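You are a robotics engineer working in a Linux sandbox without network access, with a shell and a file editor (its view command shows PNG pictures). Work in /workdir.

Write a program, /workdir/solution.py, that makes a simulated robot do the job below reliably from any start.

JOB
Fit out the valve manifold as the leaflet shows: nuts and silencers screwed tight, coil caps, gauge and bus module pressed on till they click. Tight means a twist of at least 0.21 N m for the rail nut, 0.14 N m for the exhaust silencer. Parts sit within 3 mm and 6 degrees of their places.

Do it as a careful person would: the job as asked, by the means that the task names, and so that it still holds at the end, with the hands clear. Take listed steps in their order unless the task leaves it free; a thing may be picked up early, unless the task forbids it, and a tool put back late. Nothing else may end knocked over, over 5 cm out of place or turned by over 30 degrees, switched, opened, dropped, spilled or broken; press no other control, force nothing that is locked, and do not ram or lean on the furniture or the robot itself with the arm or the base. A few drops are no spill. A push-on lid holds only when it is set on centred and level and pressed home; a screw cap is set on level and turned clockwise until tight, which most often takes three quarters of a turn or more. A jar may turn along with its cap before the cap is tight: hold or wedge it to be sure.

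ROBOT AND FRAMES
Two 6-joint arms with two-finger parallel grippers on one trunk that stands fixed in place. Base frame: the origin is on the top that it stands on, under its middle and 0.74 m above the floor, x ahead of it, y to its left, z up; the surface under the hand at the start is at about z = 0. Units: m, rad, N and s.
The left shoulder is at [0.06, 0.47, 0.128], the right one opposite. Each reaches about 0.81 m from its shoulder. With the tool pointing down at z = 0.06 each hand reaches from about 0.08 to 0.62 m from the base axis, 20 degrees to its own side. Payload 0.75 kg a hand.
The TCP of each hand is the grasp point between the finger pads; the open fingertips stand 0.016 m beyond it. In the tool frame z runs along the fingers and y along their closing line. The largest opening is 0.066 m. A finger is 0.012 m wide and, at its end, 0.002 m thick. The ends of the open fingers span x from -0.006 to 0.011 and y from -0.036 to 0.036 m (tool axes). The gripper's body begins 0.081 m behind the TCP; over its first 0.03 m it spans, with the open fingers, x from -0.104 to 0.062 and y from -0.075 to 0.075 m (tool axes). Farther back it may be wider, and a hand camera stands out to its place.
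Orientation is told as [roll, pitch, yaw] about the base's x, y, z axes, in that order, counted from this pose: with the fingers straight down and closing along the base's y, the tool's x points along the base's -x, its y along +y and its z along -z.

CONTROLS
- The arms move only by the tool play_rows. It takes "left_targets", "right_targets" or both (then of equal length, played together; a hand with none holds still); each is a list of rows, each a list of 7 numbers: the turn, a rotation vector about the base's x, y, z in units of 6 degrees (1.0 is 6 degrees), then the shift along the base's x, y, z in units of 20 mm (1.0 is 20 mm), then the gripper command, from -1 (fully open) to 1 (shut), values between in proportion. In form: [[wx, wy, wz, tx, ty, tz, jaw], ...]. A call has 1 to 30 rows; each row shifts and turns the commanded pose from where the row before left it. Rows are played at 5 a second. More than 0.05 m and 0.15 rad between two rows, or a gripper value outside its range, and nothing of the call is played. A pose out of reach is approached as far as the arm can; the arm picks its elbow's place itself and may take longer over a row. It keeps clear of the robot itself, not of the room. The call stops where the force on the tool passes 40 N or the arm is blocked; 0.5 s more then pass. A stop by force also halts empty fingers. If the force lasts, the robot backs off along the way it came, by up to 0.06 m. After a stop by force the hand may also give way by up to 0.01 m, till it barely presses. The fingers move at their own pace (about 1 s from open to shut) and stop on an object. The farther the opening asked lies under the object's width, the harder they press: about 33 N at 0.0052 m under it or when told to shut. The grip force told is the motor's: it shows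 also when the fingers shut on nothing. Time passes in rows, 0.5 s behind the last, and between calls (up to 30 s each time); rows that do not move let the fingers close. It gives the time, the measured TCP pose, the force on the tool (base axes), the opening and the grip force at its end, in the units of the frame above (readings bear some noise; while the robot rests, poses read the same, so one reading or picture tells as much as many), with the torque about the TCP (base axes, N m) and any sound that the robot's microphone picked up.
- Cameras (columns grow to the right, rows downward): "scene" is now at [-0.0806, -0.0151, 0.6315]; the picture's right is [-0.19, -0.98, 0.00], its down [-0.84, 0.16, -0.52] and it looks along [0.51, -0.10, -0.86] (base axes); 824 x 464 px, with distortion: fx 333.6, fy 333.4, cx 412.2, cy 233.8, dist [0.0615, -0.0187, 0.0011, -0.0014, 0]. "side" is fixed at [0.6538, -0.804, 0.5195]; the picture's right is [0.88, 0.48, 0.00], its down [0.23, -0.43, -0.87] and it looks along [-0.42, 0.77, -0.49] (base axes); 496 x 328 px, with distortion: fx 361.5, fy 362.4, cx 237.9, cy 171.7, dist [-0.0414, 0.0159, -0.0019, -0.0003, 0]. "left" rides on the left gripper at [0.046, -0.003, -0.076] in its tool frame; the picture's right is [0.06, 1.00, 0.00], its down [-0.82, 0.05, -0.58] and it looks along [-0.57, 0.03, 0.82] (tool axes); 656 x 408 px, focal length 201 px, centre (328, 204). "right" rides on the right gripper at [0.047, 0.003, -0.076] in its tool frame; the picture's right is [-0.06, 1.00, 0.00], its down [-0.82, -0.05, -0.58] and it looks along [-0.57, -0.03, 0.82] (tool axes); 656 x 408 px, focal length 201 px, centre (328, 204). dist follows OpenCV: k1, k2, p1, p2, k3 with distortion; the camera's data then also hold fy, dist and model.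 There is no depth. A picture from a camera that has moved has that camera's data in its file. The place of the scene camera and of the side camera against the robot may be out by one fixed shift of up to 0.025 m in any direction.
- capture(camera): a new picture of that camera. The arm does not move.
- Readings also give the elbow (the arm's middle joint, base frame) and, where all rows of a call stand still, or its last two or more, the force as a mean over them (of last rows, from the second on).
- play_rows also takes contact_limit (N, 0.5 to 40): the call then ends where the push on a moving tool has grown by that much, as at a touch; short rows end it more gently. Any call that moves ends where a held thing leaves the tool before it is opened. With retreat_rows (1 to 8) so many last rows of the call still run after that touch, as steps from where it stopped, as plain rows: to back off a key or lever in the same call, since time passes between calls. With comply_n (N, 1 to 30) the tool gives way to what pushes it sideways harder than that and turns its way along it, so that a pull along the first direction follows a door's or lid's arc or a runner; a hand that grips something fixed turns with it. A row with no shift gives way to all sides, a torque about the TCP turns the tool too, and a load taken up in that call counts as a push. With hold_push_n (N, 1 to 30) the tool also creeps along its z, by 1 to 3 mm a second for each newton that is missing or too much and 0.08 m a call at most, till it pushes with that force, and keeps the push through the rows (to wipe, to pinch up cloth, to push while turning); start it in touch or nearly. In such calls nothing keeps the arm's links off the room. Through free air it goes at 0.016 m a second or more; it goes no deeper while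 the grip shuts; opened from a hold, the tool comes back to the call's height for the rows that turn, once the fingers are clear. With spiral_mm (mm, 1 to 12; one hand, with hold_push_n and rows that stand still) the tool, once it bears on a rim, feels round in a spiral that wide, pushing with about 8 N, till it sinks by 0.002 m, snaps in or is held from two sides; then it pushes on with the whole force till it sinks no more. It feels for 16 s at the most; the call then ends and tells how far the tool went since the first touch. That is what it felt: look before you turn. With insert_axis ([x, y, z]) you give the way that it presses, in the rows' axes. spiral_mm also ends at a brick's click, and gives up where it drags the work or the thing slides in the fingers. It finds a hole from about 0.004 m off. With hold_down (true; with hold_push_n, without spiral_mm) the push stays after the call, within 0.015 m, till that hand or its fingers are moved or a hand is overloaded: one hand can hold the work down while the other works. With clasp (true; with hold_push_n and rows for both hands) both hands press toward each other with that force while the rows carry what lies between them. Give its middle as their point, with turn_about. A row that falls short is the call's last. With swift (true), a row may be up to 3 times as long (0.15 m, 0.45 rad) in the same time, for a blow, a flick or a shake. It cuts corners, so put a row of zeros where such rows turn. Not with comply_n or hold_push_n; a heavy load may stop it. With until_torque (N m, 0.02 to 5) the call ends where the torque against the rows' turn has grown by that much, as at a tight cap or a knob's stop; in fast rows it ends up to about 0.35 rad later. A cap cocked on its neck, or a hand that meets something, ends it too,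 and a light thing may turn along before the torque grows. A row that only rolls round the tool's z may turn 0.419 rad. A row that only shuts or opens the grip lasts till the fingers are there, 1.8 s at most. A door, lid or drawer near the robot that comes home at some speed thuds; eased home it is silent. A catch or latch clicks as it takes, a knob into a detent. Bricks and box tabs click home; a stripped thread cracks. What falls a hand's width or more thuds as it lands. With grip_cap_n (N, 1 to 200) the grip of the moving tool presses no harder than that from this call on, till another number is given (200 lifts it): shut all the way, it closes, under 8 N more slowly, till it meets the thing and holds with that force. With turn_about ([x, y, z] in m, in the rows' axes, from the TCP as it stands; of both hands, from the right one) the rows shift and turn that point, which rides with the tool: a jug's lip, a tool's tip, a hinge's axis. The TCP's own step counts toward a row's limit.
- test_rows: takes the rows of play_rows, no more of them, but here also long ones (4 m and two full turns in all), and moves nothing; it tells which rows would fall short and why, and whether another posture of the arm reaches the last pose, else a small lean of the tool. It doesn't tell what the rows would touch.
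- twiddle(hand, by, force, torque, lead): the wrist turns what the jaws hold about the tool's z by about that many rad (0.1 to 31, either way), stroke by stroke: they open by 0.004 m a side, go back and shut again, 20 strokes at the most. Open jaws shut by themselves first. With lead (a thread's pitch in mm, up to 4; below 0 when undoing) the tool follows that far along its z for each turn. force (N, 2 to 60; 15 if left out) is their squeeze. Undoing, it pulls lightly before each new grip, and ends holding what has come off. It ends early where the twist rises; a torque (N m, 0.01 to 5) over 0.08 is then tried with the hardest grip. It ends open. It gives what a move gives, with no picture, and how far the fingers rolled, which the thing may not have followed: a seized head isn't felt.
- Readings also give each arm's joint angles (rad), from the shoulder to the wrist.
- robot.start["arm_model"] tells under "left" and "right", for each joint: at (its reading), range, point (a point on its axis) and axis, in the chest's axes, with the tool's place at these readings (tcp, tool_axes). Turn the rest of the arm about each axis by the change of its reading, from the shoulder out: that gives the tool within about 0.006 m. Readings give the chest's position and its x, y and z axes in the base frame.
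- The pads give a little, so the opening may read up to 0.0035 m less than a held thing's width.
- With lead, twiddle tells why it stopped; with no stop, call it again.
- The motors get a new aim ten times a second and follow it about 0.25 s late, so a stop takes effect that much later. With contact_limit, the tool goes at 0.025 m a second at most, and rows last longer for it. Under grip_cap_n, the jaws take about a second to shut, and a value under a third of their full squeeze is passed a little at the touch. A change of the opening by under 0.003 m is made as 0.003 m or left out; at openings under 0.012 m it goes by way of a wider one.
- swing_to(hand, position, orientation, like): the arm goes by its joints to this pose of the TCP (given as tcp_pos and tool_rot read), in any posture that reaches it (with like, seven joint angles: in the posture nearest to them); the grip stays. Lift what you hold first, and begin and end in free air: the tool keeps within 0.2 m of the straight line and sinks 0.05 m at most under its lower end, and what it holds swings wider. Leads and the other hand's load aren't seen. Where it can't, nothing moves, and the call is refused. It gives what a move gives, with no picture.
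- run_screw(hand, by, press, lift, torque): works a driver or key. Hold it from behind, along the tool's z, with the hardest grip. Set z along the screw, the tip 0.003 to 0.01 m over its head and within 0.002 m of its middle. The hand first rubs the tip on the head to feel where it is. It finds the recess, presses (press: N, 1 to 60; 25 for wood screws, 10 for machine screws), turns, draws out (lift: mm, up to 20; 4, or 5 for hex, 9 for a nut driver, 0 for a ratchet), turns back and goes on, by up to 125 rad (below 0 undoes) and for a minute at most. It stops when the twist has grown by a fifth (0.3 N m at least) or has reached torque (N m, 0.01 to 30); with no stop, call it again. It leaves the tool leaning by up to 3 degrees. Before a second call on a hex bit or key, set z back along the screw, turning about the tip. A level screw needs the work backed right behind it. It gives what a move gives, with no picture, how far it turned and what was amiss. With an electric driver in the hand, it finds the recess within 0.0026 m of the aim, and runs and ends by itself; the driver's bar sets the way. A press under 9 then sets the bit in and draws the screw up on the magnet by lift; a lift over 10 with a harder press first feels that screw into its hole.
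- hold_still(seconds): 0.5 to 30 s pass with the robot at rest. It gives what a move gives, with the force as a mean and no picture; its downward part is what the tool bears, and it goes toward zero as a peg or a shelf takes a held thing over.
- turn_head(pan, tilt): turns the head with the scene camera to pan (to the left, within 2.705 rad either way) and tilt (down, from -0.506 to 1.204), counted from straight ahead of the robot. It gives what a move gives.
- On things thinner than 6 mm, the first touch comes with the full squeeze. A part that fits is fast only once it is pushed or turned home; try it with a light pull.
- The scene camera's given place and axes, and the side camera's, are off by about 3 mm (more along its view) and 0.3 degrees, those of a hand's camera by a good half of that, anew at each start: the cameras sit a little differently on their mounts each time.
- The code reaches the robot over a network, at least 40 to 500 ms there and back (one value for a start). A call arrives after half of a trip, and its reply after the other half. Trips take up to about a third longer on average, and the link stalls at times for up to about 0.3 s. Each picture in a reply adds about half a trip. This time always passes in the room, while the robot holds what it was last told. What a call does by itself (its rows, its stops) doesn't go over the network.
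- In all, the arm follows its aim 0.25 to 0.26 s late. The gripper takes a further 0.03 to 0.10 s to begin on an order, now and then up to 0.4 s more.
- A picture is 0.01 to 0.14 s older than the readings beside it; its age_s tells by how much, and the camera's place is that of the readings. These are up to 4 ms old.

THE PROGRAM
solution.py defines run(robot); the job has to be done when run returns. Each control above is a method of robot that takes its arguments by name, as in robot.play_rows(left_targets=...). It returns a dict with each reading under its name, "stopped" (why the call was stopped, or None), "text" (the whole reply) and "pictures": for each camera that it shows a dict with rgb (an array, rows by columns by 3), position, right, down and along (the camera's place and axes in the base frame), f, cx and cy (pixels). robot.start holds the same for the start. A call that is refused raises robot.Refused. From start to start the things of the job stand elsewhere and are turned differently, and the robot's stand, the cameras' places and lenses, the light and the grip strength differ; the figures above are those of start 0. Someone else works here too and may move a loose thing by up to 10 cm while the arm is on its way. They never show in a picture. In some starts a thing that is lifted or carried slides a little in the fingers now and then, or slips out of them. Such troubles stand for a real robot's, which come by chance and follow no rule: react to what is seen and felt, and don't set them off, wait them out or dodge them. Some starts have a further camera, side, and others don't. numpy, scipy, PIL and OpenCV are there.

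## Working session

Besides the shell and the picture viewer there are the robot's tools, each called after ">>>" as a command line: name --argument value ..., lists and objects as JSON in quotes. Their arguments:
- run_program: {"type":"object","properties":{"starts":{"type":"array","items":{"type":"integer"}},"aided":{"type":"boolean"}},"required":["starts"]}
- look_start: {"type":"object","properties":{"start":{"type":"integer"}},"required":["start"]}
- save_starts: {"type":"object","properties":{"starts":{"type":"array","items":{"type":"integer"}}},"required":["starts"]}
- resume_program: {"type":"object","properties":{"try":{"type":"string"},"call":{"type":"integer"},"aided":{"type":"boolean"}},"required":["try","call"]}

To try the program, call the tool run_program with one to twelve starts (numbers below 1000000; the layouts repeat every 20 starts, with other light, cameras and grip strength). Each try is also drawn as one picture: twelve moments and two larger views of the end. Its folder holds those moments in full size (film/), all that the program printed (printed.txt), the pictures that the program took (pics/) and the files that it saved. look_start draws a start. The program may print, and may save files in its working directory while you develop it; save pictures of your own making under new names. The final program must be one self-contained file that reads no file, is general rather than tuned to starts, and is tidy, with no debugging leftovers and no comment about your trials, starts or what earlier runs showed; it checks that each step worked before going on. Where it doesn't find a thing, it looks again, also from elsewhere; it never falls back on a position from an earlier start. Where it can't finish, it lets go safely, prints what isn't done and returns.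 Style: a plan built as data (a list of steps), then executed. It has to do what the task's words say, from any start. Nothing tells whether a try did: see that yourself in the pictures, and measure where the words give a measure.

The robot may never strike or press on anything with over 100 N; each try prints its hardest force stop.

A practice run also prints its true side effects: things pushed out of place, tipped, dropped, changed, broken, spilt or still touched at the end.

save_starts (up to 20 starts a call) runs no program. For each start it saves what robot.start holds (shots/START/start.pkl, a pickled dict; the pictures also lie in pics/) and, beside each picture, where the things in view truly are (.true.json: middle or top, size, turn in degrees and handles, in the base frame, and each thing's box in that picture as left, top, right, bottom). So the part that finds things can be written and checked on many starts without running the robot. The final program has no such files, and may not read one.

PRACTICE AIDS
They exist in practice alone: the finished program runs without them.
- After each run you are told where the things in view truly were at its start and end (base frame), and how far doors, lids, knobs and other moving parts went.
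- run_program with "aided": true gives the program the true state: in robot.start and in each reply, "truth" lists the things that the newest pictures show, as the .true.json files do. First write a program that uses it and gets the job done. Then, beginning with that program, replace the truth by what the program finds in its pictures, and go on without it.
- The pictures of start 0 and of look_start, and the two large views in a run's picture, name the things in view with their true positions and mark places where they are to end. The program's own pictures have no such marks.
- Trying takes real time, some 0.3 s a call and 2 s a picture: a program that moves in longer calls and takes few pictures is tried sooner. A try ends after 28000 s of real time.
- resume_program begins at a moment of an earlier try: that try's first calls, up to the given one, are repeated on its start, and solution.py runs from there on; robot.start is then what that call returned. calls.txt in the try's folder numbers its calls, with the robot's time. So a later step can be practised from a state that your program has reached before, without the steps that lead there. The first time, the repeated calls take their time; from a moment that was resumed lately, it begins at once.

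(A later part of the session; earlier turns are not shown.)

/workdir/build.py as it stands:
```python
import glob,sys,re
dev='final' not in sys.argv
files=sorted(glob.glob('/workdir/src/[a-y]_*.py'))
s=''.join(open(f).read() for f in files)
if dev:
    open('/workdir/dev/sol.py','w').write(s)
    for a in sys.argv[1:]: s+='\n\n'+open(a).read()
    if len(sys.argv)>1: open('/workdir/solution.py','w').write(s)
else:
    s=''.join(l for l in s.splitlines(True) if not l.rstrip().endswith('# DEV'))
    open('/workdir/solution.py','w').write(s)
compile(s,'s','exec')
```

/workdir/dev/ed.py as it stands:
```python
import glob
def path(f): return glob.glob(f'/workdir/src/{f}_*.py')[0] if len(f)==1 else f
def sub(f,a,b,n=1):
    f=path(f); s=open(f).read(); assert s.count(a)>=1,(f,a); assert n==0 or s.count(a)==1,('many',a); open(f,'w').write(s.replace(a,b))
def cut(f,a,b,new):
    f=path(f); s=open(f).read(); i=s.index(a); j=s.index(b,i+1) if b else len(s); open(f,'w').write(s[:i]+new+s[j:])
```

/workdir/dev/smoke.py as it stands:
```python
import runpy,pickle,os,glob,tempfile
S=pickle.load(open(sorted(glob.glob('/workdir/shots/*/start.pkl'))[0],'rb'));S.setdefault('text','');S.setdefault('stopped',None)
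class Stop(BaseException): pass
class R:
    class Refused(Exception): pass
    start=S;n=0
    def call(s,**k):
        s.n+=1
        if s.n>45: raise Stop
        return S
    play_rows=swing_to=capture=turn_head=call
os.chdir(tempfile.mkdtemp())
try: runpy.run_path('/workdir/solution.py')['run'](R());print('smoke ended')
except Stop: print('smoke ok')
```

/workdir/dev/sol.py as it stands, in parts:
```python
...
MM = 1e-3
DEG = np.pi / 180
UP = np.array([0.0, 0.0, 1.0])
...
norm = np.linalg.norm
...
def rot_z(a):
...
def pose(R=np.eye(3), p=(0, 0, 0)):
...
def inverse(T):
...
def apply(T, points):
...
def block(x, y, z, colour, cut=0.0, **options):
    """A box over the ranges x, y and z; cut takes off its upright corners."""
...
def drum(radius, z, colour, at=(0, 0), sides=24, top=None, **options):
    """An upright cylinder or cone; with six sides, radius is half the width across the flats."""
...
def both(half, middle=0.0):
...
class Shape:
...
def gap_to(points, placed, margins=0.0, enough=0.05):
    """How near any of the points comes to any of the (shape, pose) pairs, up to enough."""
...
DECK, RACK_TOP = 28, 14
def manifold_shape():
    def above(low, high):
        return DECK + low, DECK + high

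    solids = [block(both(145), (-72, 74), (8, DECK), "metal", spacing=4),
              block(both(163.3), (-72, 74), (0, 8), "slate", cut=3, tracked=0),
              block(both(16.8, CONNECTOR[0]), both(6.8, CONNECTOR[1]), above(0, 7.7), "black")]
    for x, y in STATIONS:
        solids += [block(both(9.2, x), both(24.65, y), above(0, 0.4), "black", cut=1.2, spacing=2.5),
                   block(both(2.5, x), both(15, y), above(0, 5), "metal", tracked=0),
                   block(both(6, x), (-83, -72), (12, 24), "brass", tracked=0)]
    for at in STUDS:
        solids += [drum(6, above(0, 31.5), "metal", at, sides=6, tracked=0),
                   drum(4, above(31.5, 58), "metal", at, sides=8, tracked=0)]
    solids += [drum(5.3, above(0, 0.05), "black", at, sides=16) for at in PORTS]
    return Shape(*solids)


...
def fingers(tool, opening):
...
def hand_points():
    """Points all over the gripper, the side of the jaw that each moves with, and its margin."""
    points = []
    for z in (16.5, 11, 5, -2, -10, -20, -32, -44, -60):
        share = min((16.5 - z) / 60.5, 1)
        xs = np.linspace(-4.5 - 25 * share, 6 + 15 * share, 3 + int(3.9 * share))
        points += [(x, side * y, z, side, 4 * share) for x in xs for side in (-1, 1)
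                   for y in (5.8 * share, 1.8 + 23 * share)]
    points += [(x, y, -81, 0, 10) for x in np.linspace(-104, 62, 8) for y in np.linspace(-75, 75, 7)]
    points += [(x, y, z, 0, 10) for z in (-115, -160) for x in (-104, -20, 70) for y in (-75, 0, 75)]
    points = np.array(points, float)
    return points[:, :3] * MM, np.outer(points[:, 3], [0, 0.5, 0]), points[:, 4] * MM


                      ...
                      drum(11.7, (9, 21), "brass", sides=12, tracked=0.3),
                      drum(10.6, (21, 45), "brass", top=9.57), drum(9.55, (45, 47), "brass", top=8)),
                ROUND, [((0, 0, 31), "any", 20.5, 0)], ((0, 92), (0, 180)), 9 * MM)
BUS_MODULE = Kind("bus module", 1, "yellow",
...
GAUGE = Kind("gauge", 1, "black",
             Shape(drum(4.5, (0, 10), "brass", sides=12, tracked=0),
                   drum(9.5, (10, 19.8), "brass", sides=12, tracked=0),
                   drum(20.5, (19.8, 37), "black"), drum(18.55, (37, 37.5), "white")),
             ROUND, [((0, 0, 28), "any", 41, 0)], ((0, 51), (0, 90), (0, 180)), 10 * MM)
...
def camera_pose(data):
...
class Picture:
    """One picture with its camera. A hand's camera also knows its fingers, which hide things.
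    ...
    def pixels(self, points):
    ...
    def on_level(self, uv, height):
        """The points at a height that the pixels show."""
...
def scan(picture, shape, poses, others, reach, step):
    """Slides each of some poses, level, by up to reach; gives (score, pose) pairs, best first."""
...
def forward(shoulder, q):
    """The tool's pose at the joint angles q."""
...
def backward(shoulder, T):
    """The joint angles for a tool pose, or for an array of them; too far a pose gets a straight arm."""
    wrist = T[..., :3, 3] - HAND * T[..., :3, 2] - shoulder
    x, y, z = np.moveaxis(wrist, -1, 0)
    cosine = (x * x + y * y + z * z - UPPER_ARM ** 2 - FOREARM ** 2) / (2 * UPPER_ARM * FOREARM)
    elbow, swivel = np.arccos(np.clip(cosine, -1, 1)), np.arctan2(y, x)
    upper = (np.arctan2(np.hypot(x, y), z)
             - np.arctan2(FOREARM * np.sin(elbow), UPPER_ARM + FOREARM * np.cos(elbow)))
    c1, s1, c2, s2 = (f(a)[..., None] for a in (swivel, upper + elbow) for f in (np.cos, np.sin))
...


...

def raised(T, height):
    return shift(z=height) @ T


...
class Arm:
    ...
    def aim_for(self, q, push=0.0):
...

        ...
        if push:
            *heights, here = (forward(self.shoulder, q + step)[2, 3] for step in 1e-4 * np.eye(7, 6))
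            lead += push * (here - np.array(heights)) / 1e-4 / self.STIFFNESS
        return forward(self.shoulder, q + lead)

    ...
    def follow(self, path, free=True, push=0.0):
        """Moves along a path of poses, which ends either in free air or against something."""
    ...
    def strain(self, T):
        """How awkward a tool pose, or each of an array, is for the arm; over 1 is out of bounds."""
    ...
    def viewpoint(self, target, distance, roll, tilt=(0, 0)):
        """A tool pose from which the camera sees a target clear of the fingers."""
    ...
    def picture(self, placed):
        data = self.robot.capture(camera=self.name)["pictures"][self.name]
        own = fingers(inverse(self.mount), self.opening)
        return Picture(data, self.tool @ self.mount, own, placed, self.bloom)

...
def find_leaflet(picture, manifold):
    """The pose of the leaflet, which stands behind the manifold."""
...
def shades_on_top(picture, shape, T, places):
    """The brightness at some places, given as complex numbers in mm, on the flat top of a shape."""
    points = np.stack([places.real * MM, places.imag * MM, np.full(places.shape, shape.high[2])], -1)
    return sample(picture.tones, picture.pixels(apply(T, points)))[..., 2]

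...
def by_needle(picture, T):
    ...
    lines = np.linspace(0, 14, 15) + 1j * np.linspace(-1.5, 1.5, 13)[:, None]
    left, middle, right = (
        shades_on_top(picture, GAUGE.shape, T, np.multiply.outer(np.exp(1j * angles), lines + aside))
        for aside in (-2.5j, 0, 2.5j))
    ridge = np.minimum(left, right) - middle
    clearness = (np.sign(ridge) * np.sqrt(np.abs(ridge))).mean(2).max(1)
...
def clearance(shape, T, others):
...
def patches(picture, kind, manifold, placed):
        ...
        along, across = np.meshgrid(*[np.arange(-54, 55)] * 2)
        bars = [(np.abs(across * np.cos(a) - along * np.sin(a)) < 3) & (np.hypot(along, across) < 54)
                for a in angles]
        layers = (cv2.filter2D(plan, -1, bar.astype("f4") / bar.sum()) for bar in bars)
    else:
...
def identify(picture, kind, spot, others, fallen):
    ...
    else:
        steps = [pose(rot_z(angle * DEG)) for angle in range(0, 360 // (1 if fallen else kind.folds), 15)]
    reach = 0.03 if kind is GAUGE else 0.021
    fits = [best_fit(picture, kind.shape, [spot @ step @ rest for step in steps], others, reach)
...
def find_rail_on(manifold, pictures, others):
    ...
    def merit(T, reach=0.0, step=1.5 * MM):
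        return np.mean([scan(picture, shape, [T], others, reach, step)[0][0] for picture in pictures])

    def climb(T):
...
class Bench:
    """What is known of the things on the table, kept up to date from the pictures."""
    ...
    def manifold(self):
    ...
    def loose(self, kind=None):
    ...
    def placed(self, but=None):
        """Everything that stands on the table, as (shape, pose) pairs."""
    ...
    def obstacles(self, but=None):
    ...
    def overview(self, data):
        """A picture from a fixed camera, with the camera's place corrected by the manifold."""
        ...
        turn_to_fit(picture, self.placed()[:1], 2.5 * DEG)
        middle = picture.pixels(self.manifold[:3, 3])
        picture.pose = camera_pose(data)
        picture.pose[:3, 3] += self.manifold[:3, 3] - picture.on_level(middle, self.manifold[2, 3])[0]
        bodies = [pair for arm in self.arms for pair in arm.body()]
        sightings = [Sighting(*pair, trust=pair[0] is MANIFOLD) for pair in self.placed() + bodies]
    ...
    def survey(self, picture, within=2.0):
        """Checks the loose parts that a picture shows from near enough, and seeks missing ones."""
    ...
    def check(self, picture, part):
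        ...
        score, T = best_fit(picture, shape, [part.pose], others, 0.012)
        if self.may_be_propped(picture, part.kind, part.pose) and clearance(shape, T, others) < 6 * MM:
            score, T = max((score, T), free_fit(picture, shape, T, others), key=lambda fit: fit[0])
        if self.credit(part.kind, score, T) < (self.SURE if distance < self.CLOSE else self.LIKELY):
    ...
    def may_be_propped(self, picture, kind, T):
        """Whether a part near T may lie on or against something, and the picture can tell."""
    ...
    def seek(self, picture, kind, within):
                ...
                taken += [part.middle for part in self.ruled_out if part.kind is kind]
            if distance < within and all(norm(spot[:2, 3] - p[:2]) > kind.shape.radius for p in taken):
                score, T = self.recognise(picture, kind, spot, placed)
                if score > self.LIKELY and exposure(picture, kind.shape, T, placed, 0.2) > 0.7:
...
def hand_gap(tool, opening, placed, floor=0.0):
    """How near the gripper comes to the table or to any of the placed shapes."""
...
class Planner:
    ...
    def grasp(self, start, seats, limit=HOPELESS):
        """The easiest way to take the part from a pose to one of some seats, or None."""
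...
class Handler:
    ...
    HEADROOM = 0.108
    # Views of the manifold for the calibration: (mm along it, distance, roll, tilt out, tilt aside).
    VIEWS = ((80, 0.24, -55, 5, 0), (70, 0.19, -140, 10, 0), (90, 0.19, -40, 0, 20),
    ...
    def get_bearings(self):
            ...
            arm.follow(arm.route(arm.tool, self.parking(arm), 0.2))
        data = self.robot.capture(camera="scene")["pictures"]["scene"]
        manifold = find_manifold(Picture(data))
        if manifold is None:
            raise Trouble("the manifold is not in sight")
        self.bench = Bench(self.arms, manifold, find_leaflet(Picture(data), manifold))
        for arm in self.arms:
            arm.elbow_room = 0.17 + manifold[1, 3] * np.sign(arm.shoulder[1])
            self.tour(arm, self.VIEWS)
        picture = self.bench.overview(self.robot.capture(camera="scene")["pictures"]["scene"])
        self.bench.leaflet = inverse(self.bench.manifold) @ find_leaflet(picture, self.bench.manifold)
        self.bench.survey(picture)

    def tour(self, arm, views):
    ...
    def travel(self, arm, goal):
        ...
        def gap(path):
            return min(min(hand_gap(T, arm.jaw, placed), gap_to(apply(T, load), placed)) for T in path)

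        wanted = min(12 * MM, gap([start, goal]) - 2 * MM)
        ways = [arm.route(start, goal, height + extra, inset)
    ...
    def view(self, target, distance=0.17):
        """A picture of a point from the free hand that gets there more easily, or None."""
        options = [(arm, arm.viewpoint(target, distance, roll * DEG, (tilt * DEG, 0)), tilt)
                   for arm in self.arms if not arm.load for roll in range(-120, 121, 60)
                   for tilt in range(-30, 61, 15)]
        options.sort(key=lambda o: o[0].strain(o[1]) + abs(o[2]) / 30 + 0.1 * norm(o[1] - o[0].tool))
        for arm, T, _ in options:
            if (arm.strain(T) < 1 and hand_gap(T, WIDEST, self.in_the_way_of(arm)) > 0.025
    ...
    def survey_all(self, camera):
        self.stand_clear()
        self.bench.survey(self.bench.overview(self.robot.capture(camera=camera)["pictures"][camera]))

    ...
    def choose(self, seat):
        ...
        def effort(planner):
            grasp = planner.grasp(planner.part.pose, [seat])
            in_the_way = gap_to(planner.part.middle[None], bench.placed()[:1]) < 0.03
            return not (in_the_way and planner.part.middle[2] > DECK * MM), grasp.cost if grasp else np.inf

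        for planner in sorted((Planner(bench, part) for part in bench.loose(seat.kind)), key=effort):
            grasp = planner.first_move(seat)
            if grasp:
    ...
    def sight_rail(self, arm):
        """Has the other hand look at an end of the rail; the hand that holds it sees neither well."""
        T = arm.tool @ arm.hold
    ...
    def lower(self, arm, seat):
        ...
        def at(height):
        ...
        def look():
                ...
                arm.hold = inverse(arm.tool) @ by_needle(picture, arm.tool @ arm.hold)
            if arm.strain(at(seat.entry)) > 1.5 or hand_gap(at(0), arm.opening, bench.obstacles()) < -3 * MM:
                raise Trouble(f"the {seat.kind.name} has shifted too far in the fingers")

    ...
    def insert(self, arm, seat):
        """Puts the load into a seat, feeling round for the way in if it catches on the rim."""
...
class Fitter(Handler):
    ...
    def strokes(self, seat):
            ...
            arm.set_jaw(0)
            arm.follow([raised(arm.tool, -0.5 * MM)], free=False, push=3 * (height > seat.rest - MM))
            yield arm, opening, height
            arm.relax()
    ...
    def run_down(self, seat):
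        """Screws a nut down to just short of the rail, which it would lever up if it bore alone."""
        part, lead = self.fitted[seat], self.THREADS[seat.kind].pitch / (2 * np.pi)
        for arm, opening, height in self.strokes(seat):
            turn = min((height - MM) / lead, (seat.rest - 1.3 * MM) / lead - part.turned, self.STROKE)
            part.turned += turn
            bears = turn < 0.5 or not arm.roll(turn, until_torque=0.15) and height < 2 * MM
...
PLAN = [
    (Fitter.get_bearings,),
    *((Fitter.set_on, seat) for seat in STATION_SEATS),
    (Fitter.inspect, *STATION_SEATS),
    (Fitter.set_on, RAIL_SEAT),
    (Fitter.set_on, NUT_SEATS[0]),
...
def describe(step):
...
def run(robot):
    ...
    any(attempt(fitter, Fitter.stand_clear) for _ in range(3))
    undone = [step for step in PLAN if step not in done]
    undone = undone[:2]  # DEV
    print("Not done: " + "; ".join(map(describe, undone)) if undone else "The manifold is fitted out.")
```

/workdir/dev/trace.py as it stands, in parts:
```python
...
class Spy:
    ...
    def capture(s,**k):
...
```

```bash
cd /workdir && cp -r src bak/src028 && cat > /tmp/e3.py <<'E'
import sys; sys.path.insert(0,'/workdir/dev')
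from ed import *
sub('c','''        solids += [block(both(9.2, x), both(24.65, y), above(0, 0.4), "black", cut=1.2, spacing=2.5),
                   block(both(2.5, x),''','''        gasket = block(both(9.2, x), both(24.65, y), above(0, 0.4), "black", cut=1.2, spacing=2.5)
        solids += [gasket, block(both(2.5, x),''')
sub('c','''    points += [(x, y, -81, 0, 10) for x in np.linspace(-104, 62, 8) for y in np.linspace(-75, 75, 7)]
    points += [(x, y, z, 0, 10) for z in (-115, -160) for x in (-104, -20, 70) for y in (-75, 0, 75)]
    points = np.array(points, float)
''','''    body = [*itertools.product(np.linspace(-104, 62, 8), np.linspace(-75, 75, 7), [-81]),
            *((x, y, z) for z in (-115, -160) for x in (-104, -20, 70) for y in (-75, 0, 75))]
    points = np.array(points + [(*point, 0, 10) for point in body], float)
''')
sub('c','''top=9.57), drum(9.55''','''top=9.57),
                      drum(9.55''')
sub('e','''    """The joint angles for a tool pose, or for an array of them; too far a pose gets a straight arm."""''','''    """The joint angles for a tool pose or an array of them; too far a pose gets a straight arm."""''')
sub('e','''            *heights, here = (forward(self.shoulder, q + step)[2, 3] for step in 1e-4 * np.eye(7, 6))
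''','''            steps = 1e-4 * np.eye(7, 6)
            *heights, here = (forward(self.shoulder, q + step)[2, 3] for step in steps)
''')
sub('f','''    points = np.stack([places.real * MM, places.imag * MM, np.full(places.shape, shape.high[2])], -1)
''','''    points = np.stack([places.real, places.imag, 0 * places.real], -1) * MM + shape.high * UP
''')
sub('f','''    left, middle, right = (
        shades_on_top(picture, GAUGE.shape, T, np.multiply.outer(np.exp(1j * angles), lines + aside))
        for aside in (-2.5j, 0, 2.5j))
''','''    turns = np.exp(1j * angles)[:, None, None]
    left, middle, right = (shades_on_top(picture, GAUGE.shape, T, turns * (lines + aside))
                           for aside in (-2.5j, 0, 2.5j))
''')
sub('f','''        bars = [(np.abs(across * np.cos(a) - along * np.sin(a)) < 3) & (np.hypot(along, across) < 54)
                for a in angles]
''','''        disc = np.hypot(along, across) < 54
        bars = [(np.abs(across * np.cos(a) - along * np.sin(a)) < 3) & disc for a in angles]
''')
sub('f','''        steps = [pose(rot_z(angle * DEG)) for angle in range(0, 360 // (1 if fallen else kind.folds), 15)]
''','''        span = 360 if fallen else 360 // kind.folds
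        steps = [pose(rot_z(angle * DEG)) for angle in range(0, span, 15)]
''')
sub('f','''        return np.mean([scan(picture, shape, [T], others, reach, step)[0][0] for picture in pictures])
''','''        return np.mean([scan(each, shape, [T], others, reach, step)[0][0] for each in pictures])
''')
sub('g','''        middle = picture.pixels(self.manifold[:3, 3])
        picture.pose = camera_pose(data)
        picture.pose[:3, 3] += self.manifold[:3, 3] - picture.on_level(middle, self.manifold[2, 3])[0]
''','''        middle = self.manifold[:3, 3]
        pixel, picture.pose = picture.pixels(middle), camera_pose(data)
        picture.pose[:3, 3] += middle - picture.on_level(pixel, middle[2])[0]
''')
sub('g','''        if self.may_be_propped(picture, part.kind, part.pose) and clearance(shape, T, others) < 6 * MM:
''','''        crowded = clearance(shape, T, others) < 6 * MM
        if crowded and self.may_be_propped(picture, part.kind, part.pose):
''')
sub('g','''            if distance < within and all(norm(spot[:2, 3] - p[:2]) > kind.shape.radius for p in taken):
''','''            fresh = all(norm(spot[:2, 3] - point[:2]) > kind.shape.radius for point in taken)
            if fresh and distance < within:
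''')
sub('i','''    # Views of the manifold for the calibration: (mm along it, distance, roll, tilt out, tilt aside).''','''    # Calibration views of the manifold: (mm along it, distance, roll, tilt out, tilt aside).''')
sub('i','''        data = self.robot.capture(camera="scene")["pictures"]["scene"]
        manifold''','''        data = capture(self.robot, "scene")
        manifold''')
sub('i','''        self.bench = Bench(self.arms, manifold, find_leaflet(Picture(data), manifold))
''','''        self.bench = bench = Bench(self.arms, manifold, find_leaflet(Picture(data), manifold))
''')
sub('i','''        picture = self.bench.overview(self.robot.capture(camera="scene")["pictures"]["scene"])
        self.bench.leaflet = inverse(self.bench.manifold) @ find_leaflet(picture, self.bench.manifold)
        self.bench.survey(picture)
''','''        picture = bench.overview(capture(self.robot, "scene"))
        bench.leaflet = inverse(bench.manifold) @ find_leaflet(picture, bench.manifold)
        bench.survey(picture)
''')
sub('i','''self.bench.overview(self.robot.capture(camera=camera)["pictures"][camera]))''','''self.bench.overview(capture(self.robot, camera)))''')
sub('e','''        data = self.robot.capture(camera=self.name)["pictures"][self.name]
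        own = fingers(inverse(self.mount), self.opening)
''','''        data, own = capture(self.robot, self.name), fingers(inverse(self.mount), self.opening)
''')
sub('e','''def raised(T, height):''','''def capture(robot, camera):
    return robot.capture(camera=camera)["pictures"][camera]


def raised(T, height):''')
sub('i','''            return min(min(hand_gap(T, arm.jaw, placed), gap_to(apply(T, load), placed)) for T in path)
''','''            return min(min(hand_gap(T, arm.jaw, placed), gap_to(apply(T, load), placed))
                       for T in path)
''')
sub('i','''        options = [(arm, arm.viewpoint(target, distance, roll * DEG, (tilt * DEG, 0)), tilt)
''','''        def effort(option):
            arm, T, tilt = option
            return arm.strain(T) + abs(tilt) / 30 + 0.1 * norm(T - arm.tool)

        options = [(arm, arm.viewpoint(target, distance, roll * DEG, (tilt * DEG, 0)), tilt)
''')
sub('i','''        options.sort(key=lambda o: o[0].strain(o[1]) + abs(o[2]) / 30 + 0.1 * norm(o[1] - o[0].tool))
        for arm, T, _ in options:''','''        for arm, T, _ in sorted(options, key=effort):''')
sub('i','''            grasp = planner.grasp(planner.part.pose, [seat])
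            in_the_way = gap_to(planner.part.middle[None], bench.placed()[:1]) < 0.03
            return not (in_the_way and planner.part.middle[2] > DECK * MM), grasp.cost if grasp else np.inf

        for planner in sorted((Planner(bench, part) for part in bench.loose(seat.kind)), key=effort):
''','''            grasp, middle = planner.grasp(planner.part.pose, [seat]), planner.part.middle
            on_deck = gap_to(middle[None], bench.placed()[:1]) < 0.03 and middle[2] > DECK * MM
            return not on_deck, grasp.cost if grasp else np.inf

        planners = [Planner(bench, part) for part in bench.loose(seat.kind)]
        for planner in sorted(planners, key=effort):
''')
sub('i','''        """Has the other hand look at an end of the rail; the hand that holds it sees neither well."""''','''        """Has the other hand look at an end of the rail, which the holding hand sees badly."""''')
sub('i','''            if arm.strain(at(seat.entry)) > 1.5 or hand_gap(at(0), arm.opening, bench.obstacles()) < -3 * MM:
''','''            blocked = hand_gap(at(0), arm.opening, bench.obstacles()) < -3 * MM
            if blocked or arm.strain(at(seat.entry)) > 1.5:
''')
sub('j','''            arm.follow([raised(arm.tool, -0.5 * MM)], free=False, push=3 * (height > seat.rest - MM))
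''','''            starting = height > seat.rest - MM
            arm.follow([raised(arm.tool, -0.5 * MM)], free=False, push=3 if starting else 0)
''')
sub('j','''            turn = min((height - MM) / lead, (seat.rest - 1.3 * MM) / lead - part.turned, self.STROKE)
''','''            seen, reckoned = height - MM, seat.rest - 1.3 * MM - lead * part.turned
            turn = min(seen / lead, reckoned / lead, self.STROKE)
''')
sub('k','''    undone = [step for step in PLAN if step not in done]
''','''    undone = [describe(step) for step in PLAN if step not in done]
''')
sub('k','''"; ".join(map(describe, undone))''','''"; ".join(undone)''')
E
python /tmp/e3.py && python build.py final && python dev/lint.py && python build.py dev/trace.py && python dev/smoke.py | tail -1; grep -n -A6 "^def camera_pose" src/*.py | cut -d- -f3- | head -8
```

```text
unused globals []
unknown attrs ['Refused', 'capture', 'equations', 'neighbors', 'play_rows', 'simplices', 'start', 'swing_to', 'test_rows']
unused attrs []
long lines []
smoke ok
src/d_vision.py:14:def camera_pose(data):
    axes = np.array([data["right"], data["down"], data["along"]]).T
    return pose(rot(rotvec(axes)), data["position"])


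BLOOM = 0.35
```

```bash
cd /workdir && cat > /tmp/e4.py <<'E'
import sys; sys.path.insert(0,'/workdir/dev')
from ed import *
sub('j','''            seen, reckoned = height - MM, seat.rest - 1.3 * MM - lead * part.turned
            turn = min(seen / lead, reckoned / lead, self.STROKE)
''','''            reckoned = seat.rest - 1.3 * MM - lead * part.turned
            turn = min(np.clip(reckoned, height - 2.3 * MM, height - MM) / lead, self.STROKE)
''')
sub('j','''        """Screws a nut down to just short of the rail, which it would lever up if it bore alone."""''','''        """Screws a nut down to just short of the rail, which it would lever up if it bore alone.

        The turns made tell the way left more finely than the picture, which only bounds it.
        """''')
E
python /tmp/e4.py && python build.py dev/trace.py && python dev/smoke.py | tail -1
```

```text
smoke ok
```

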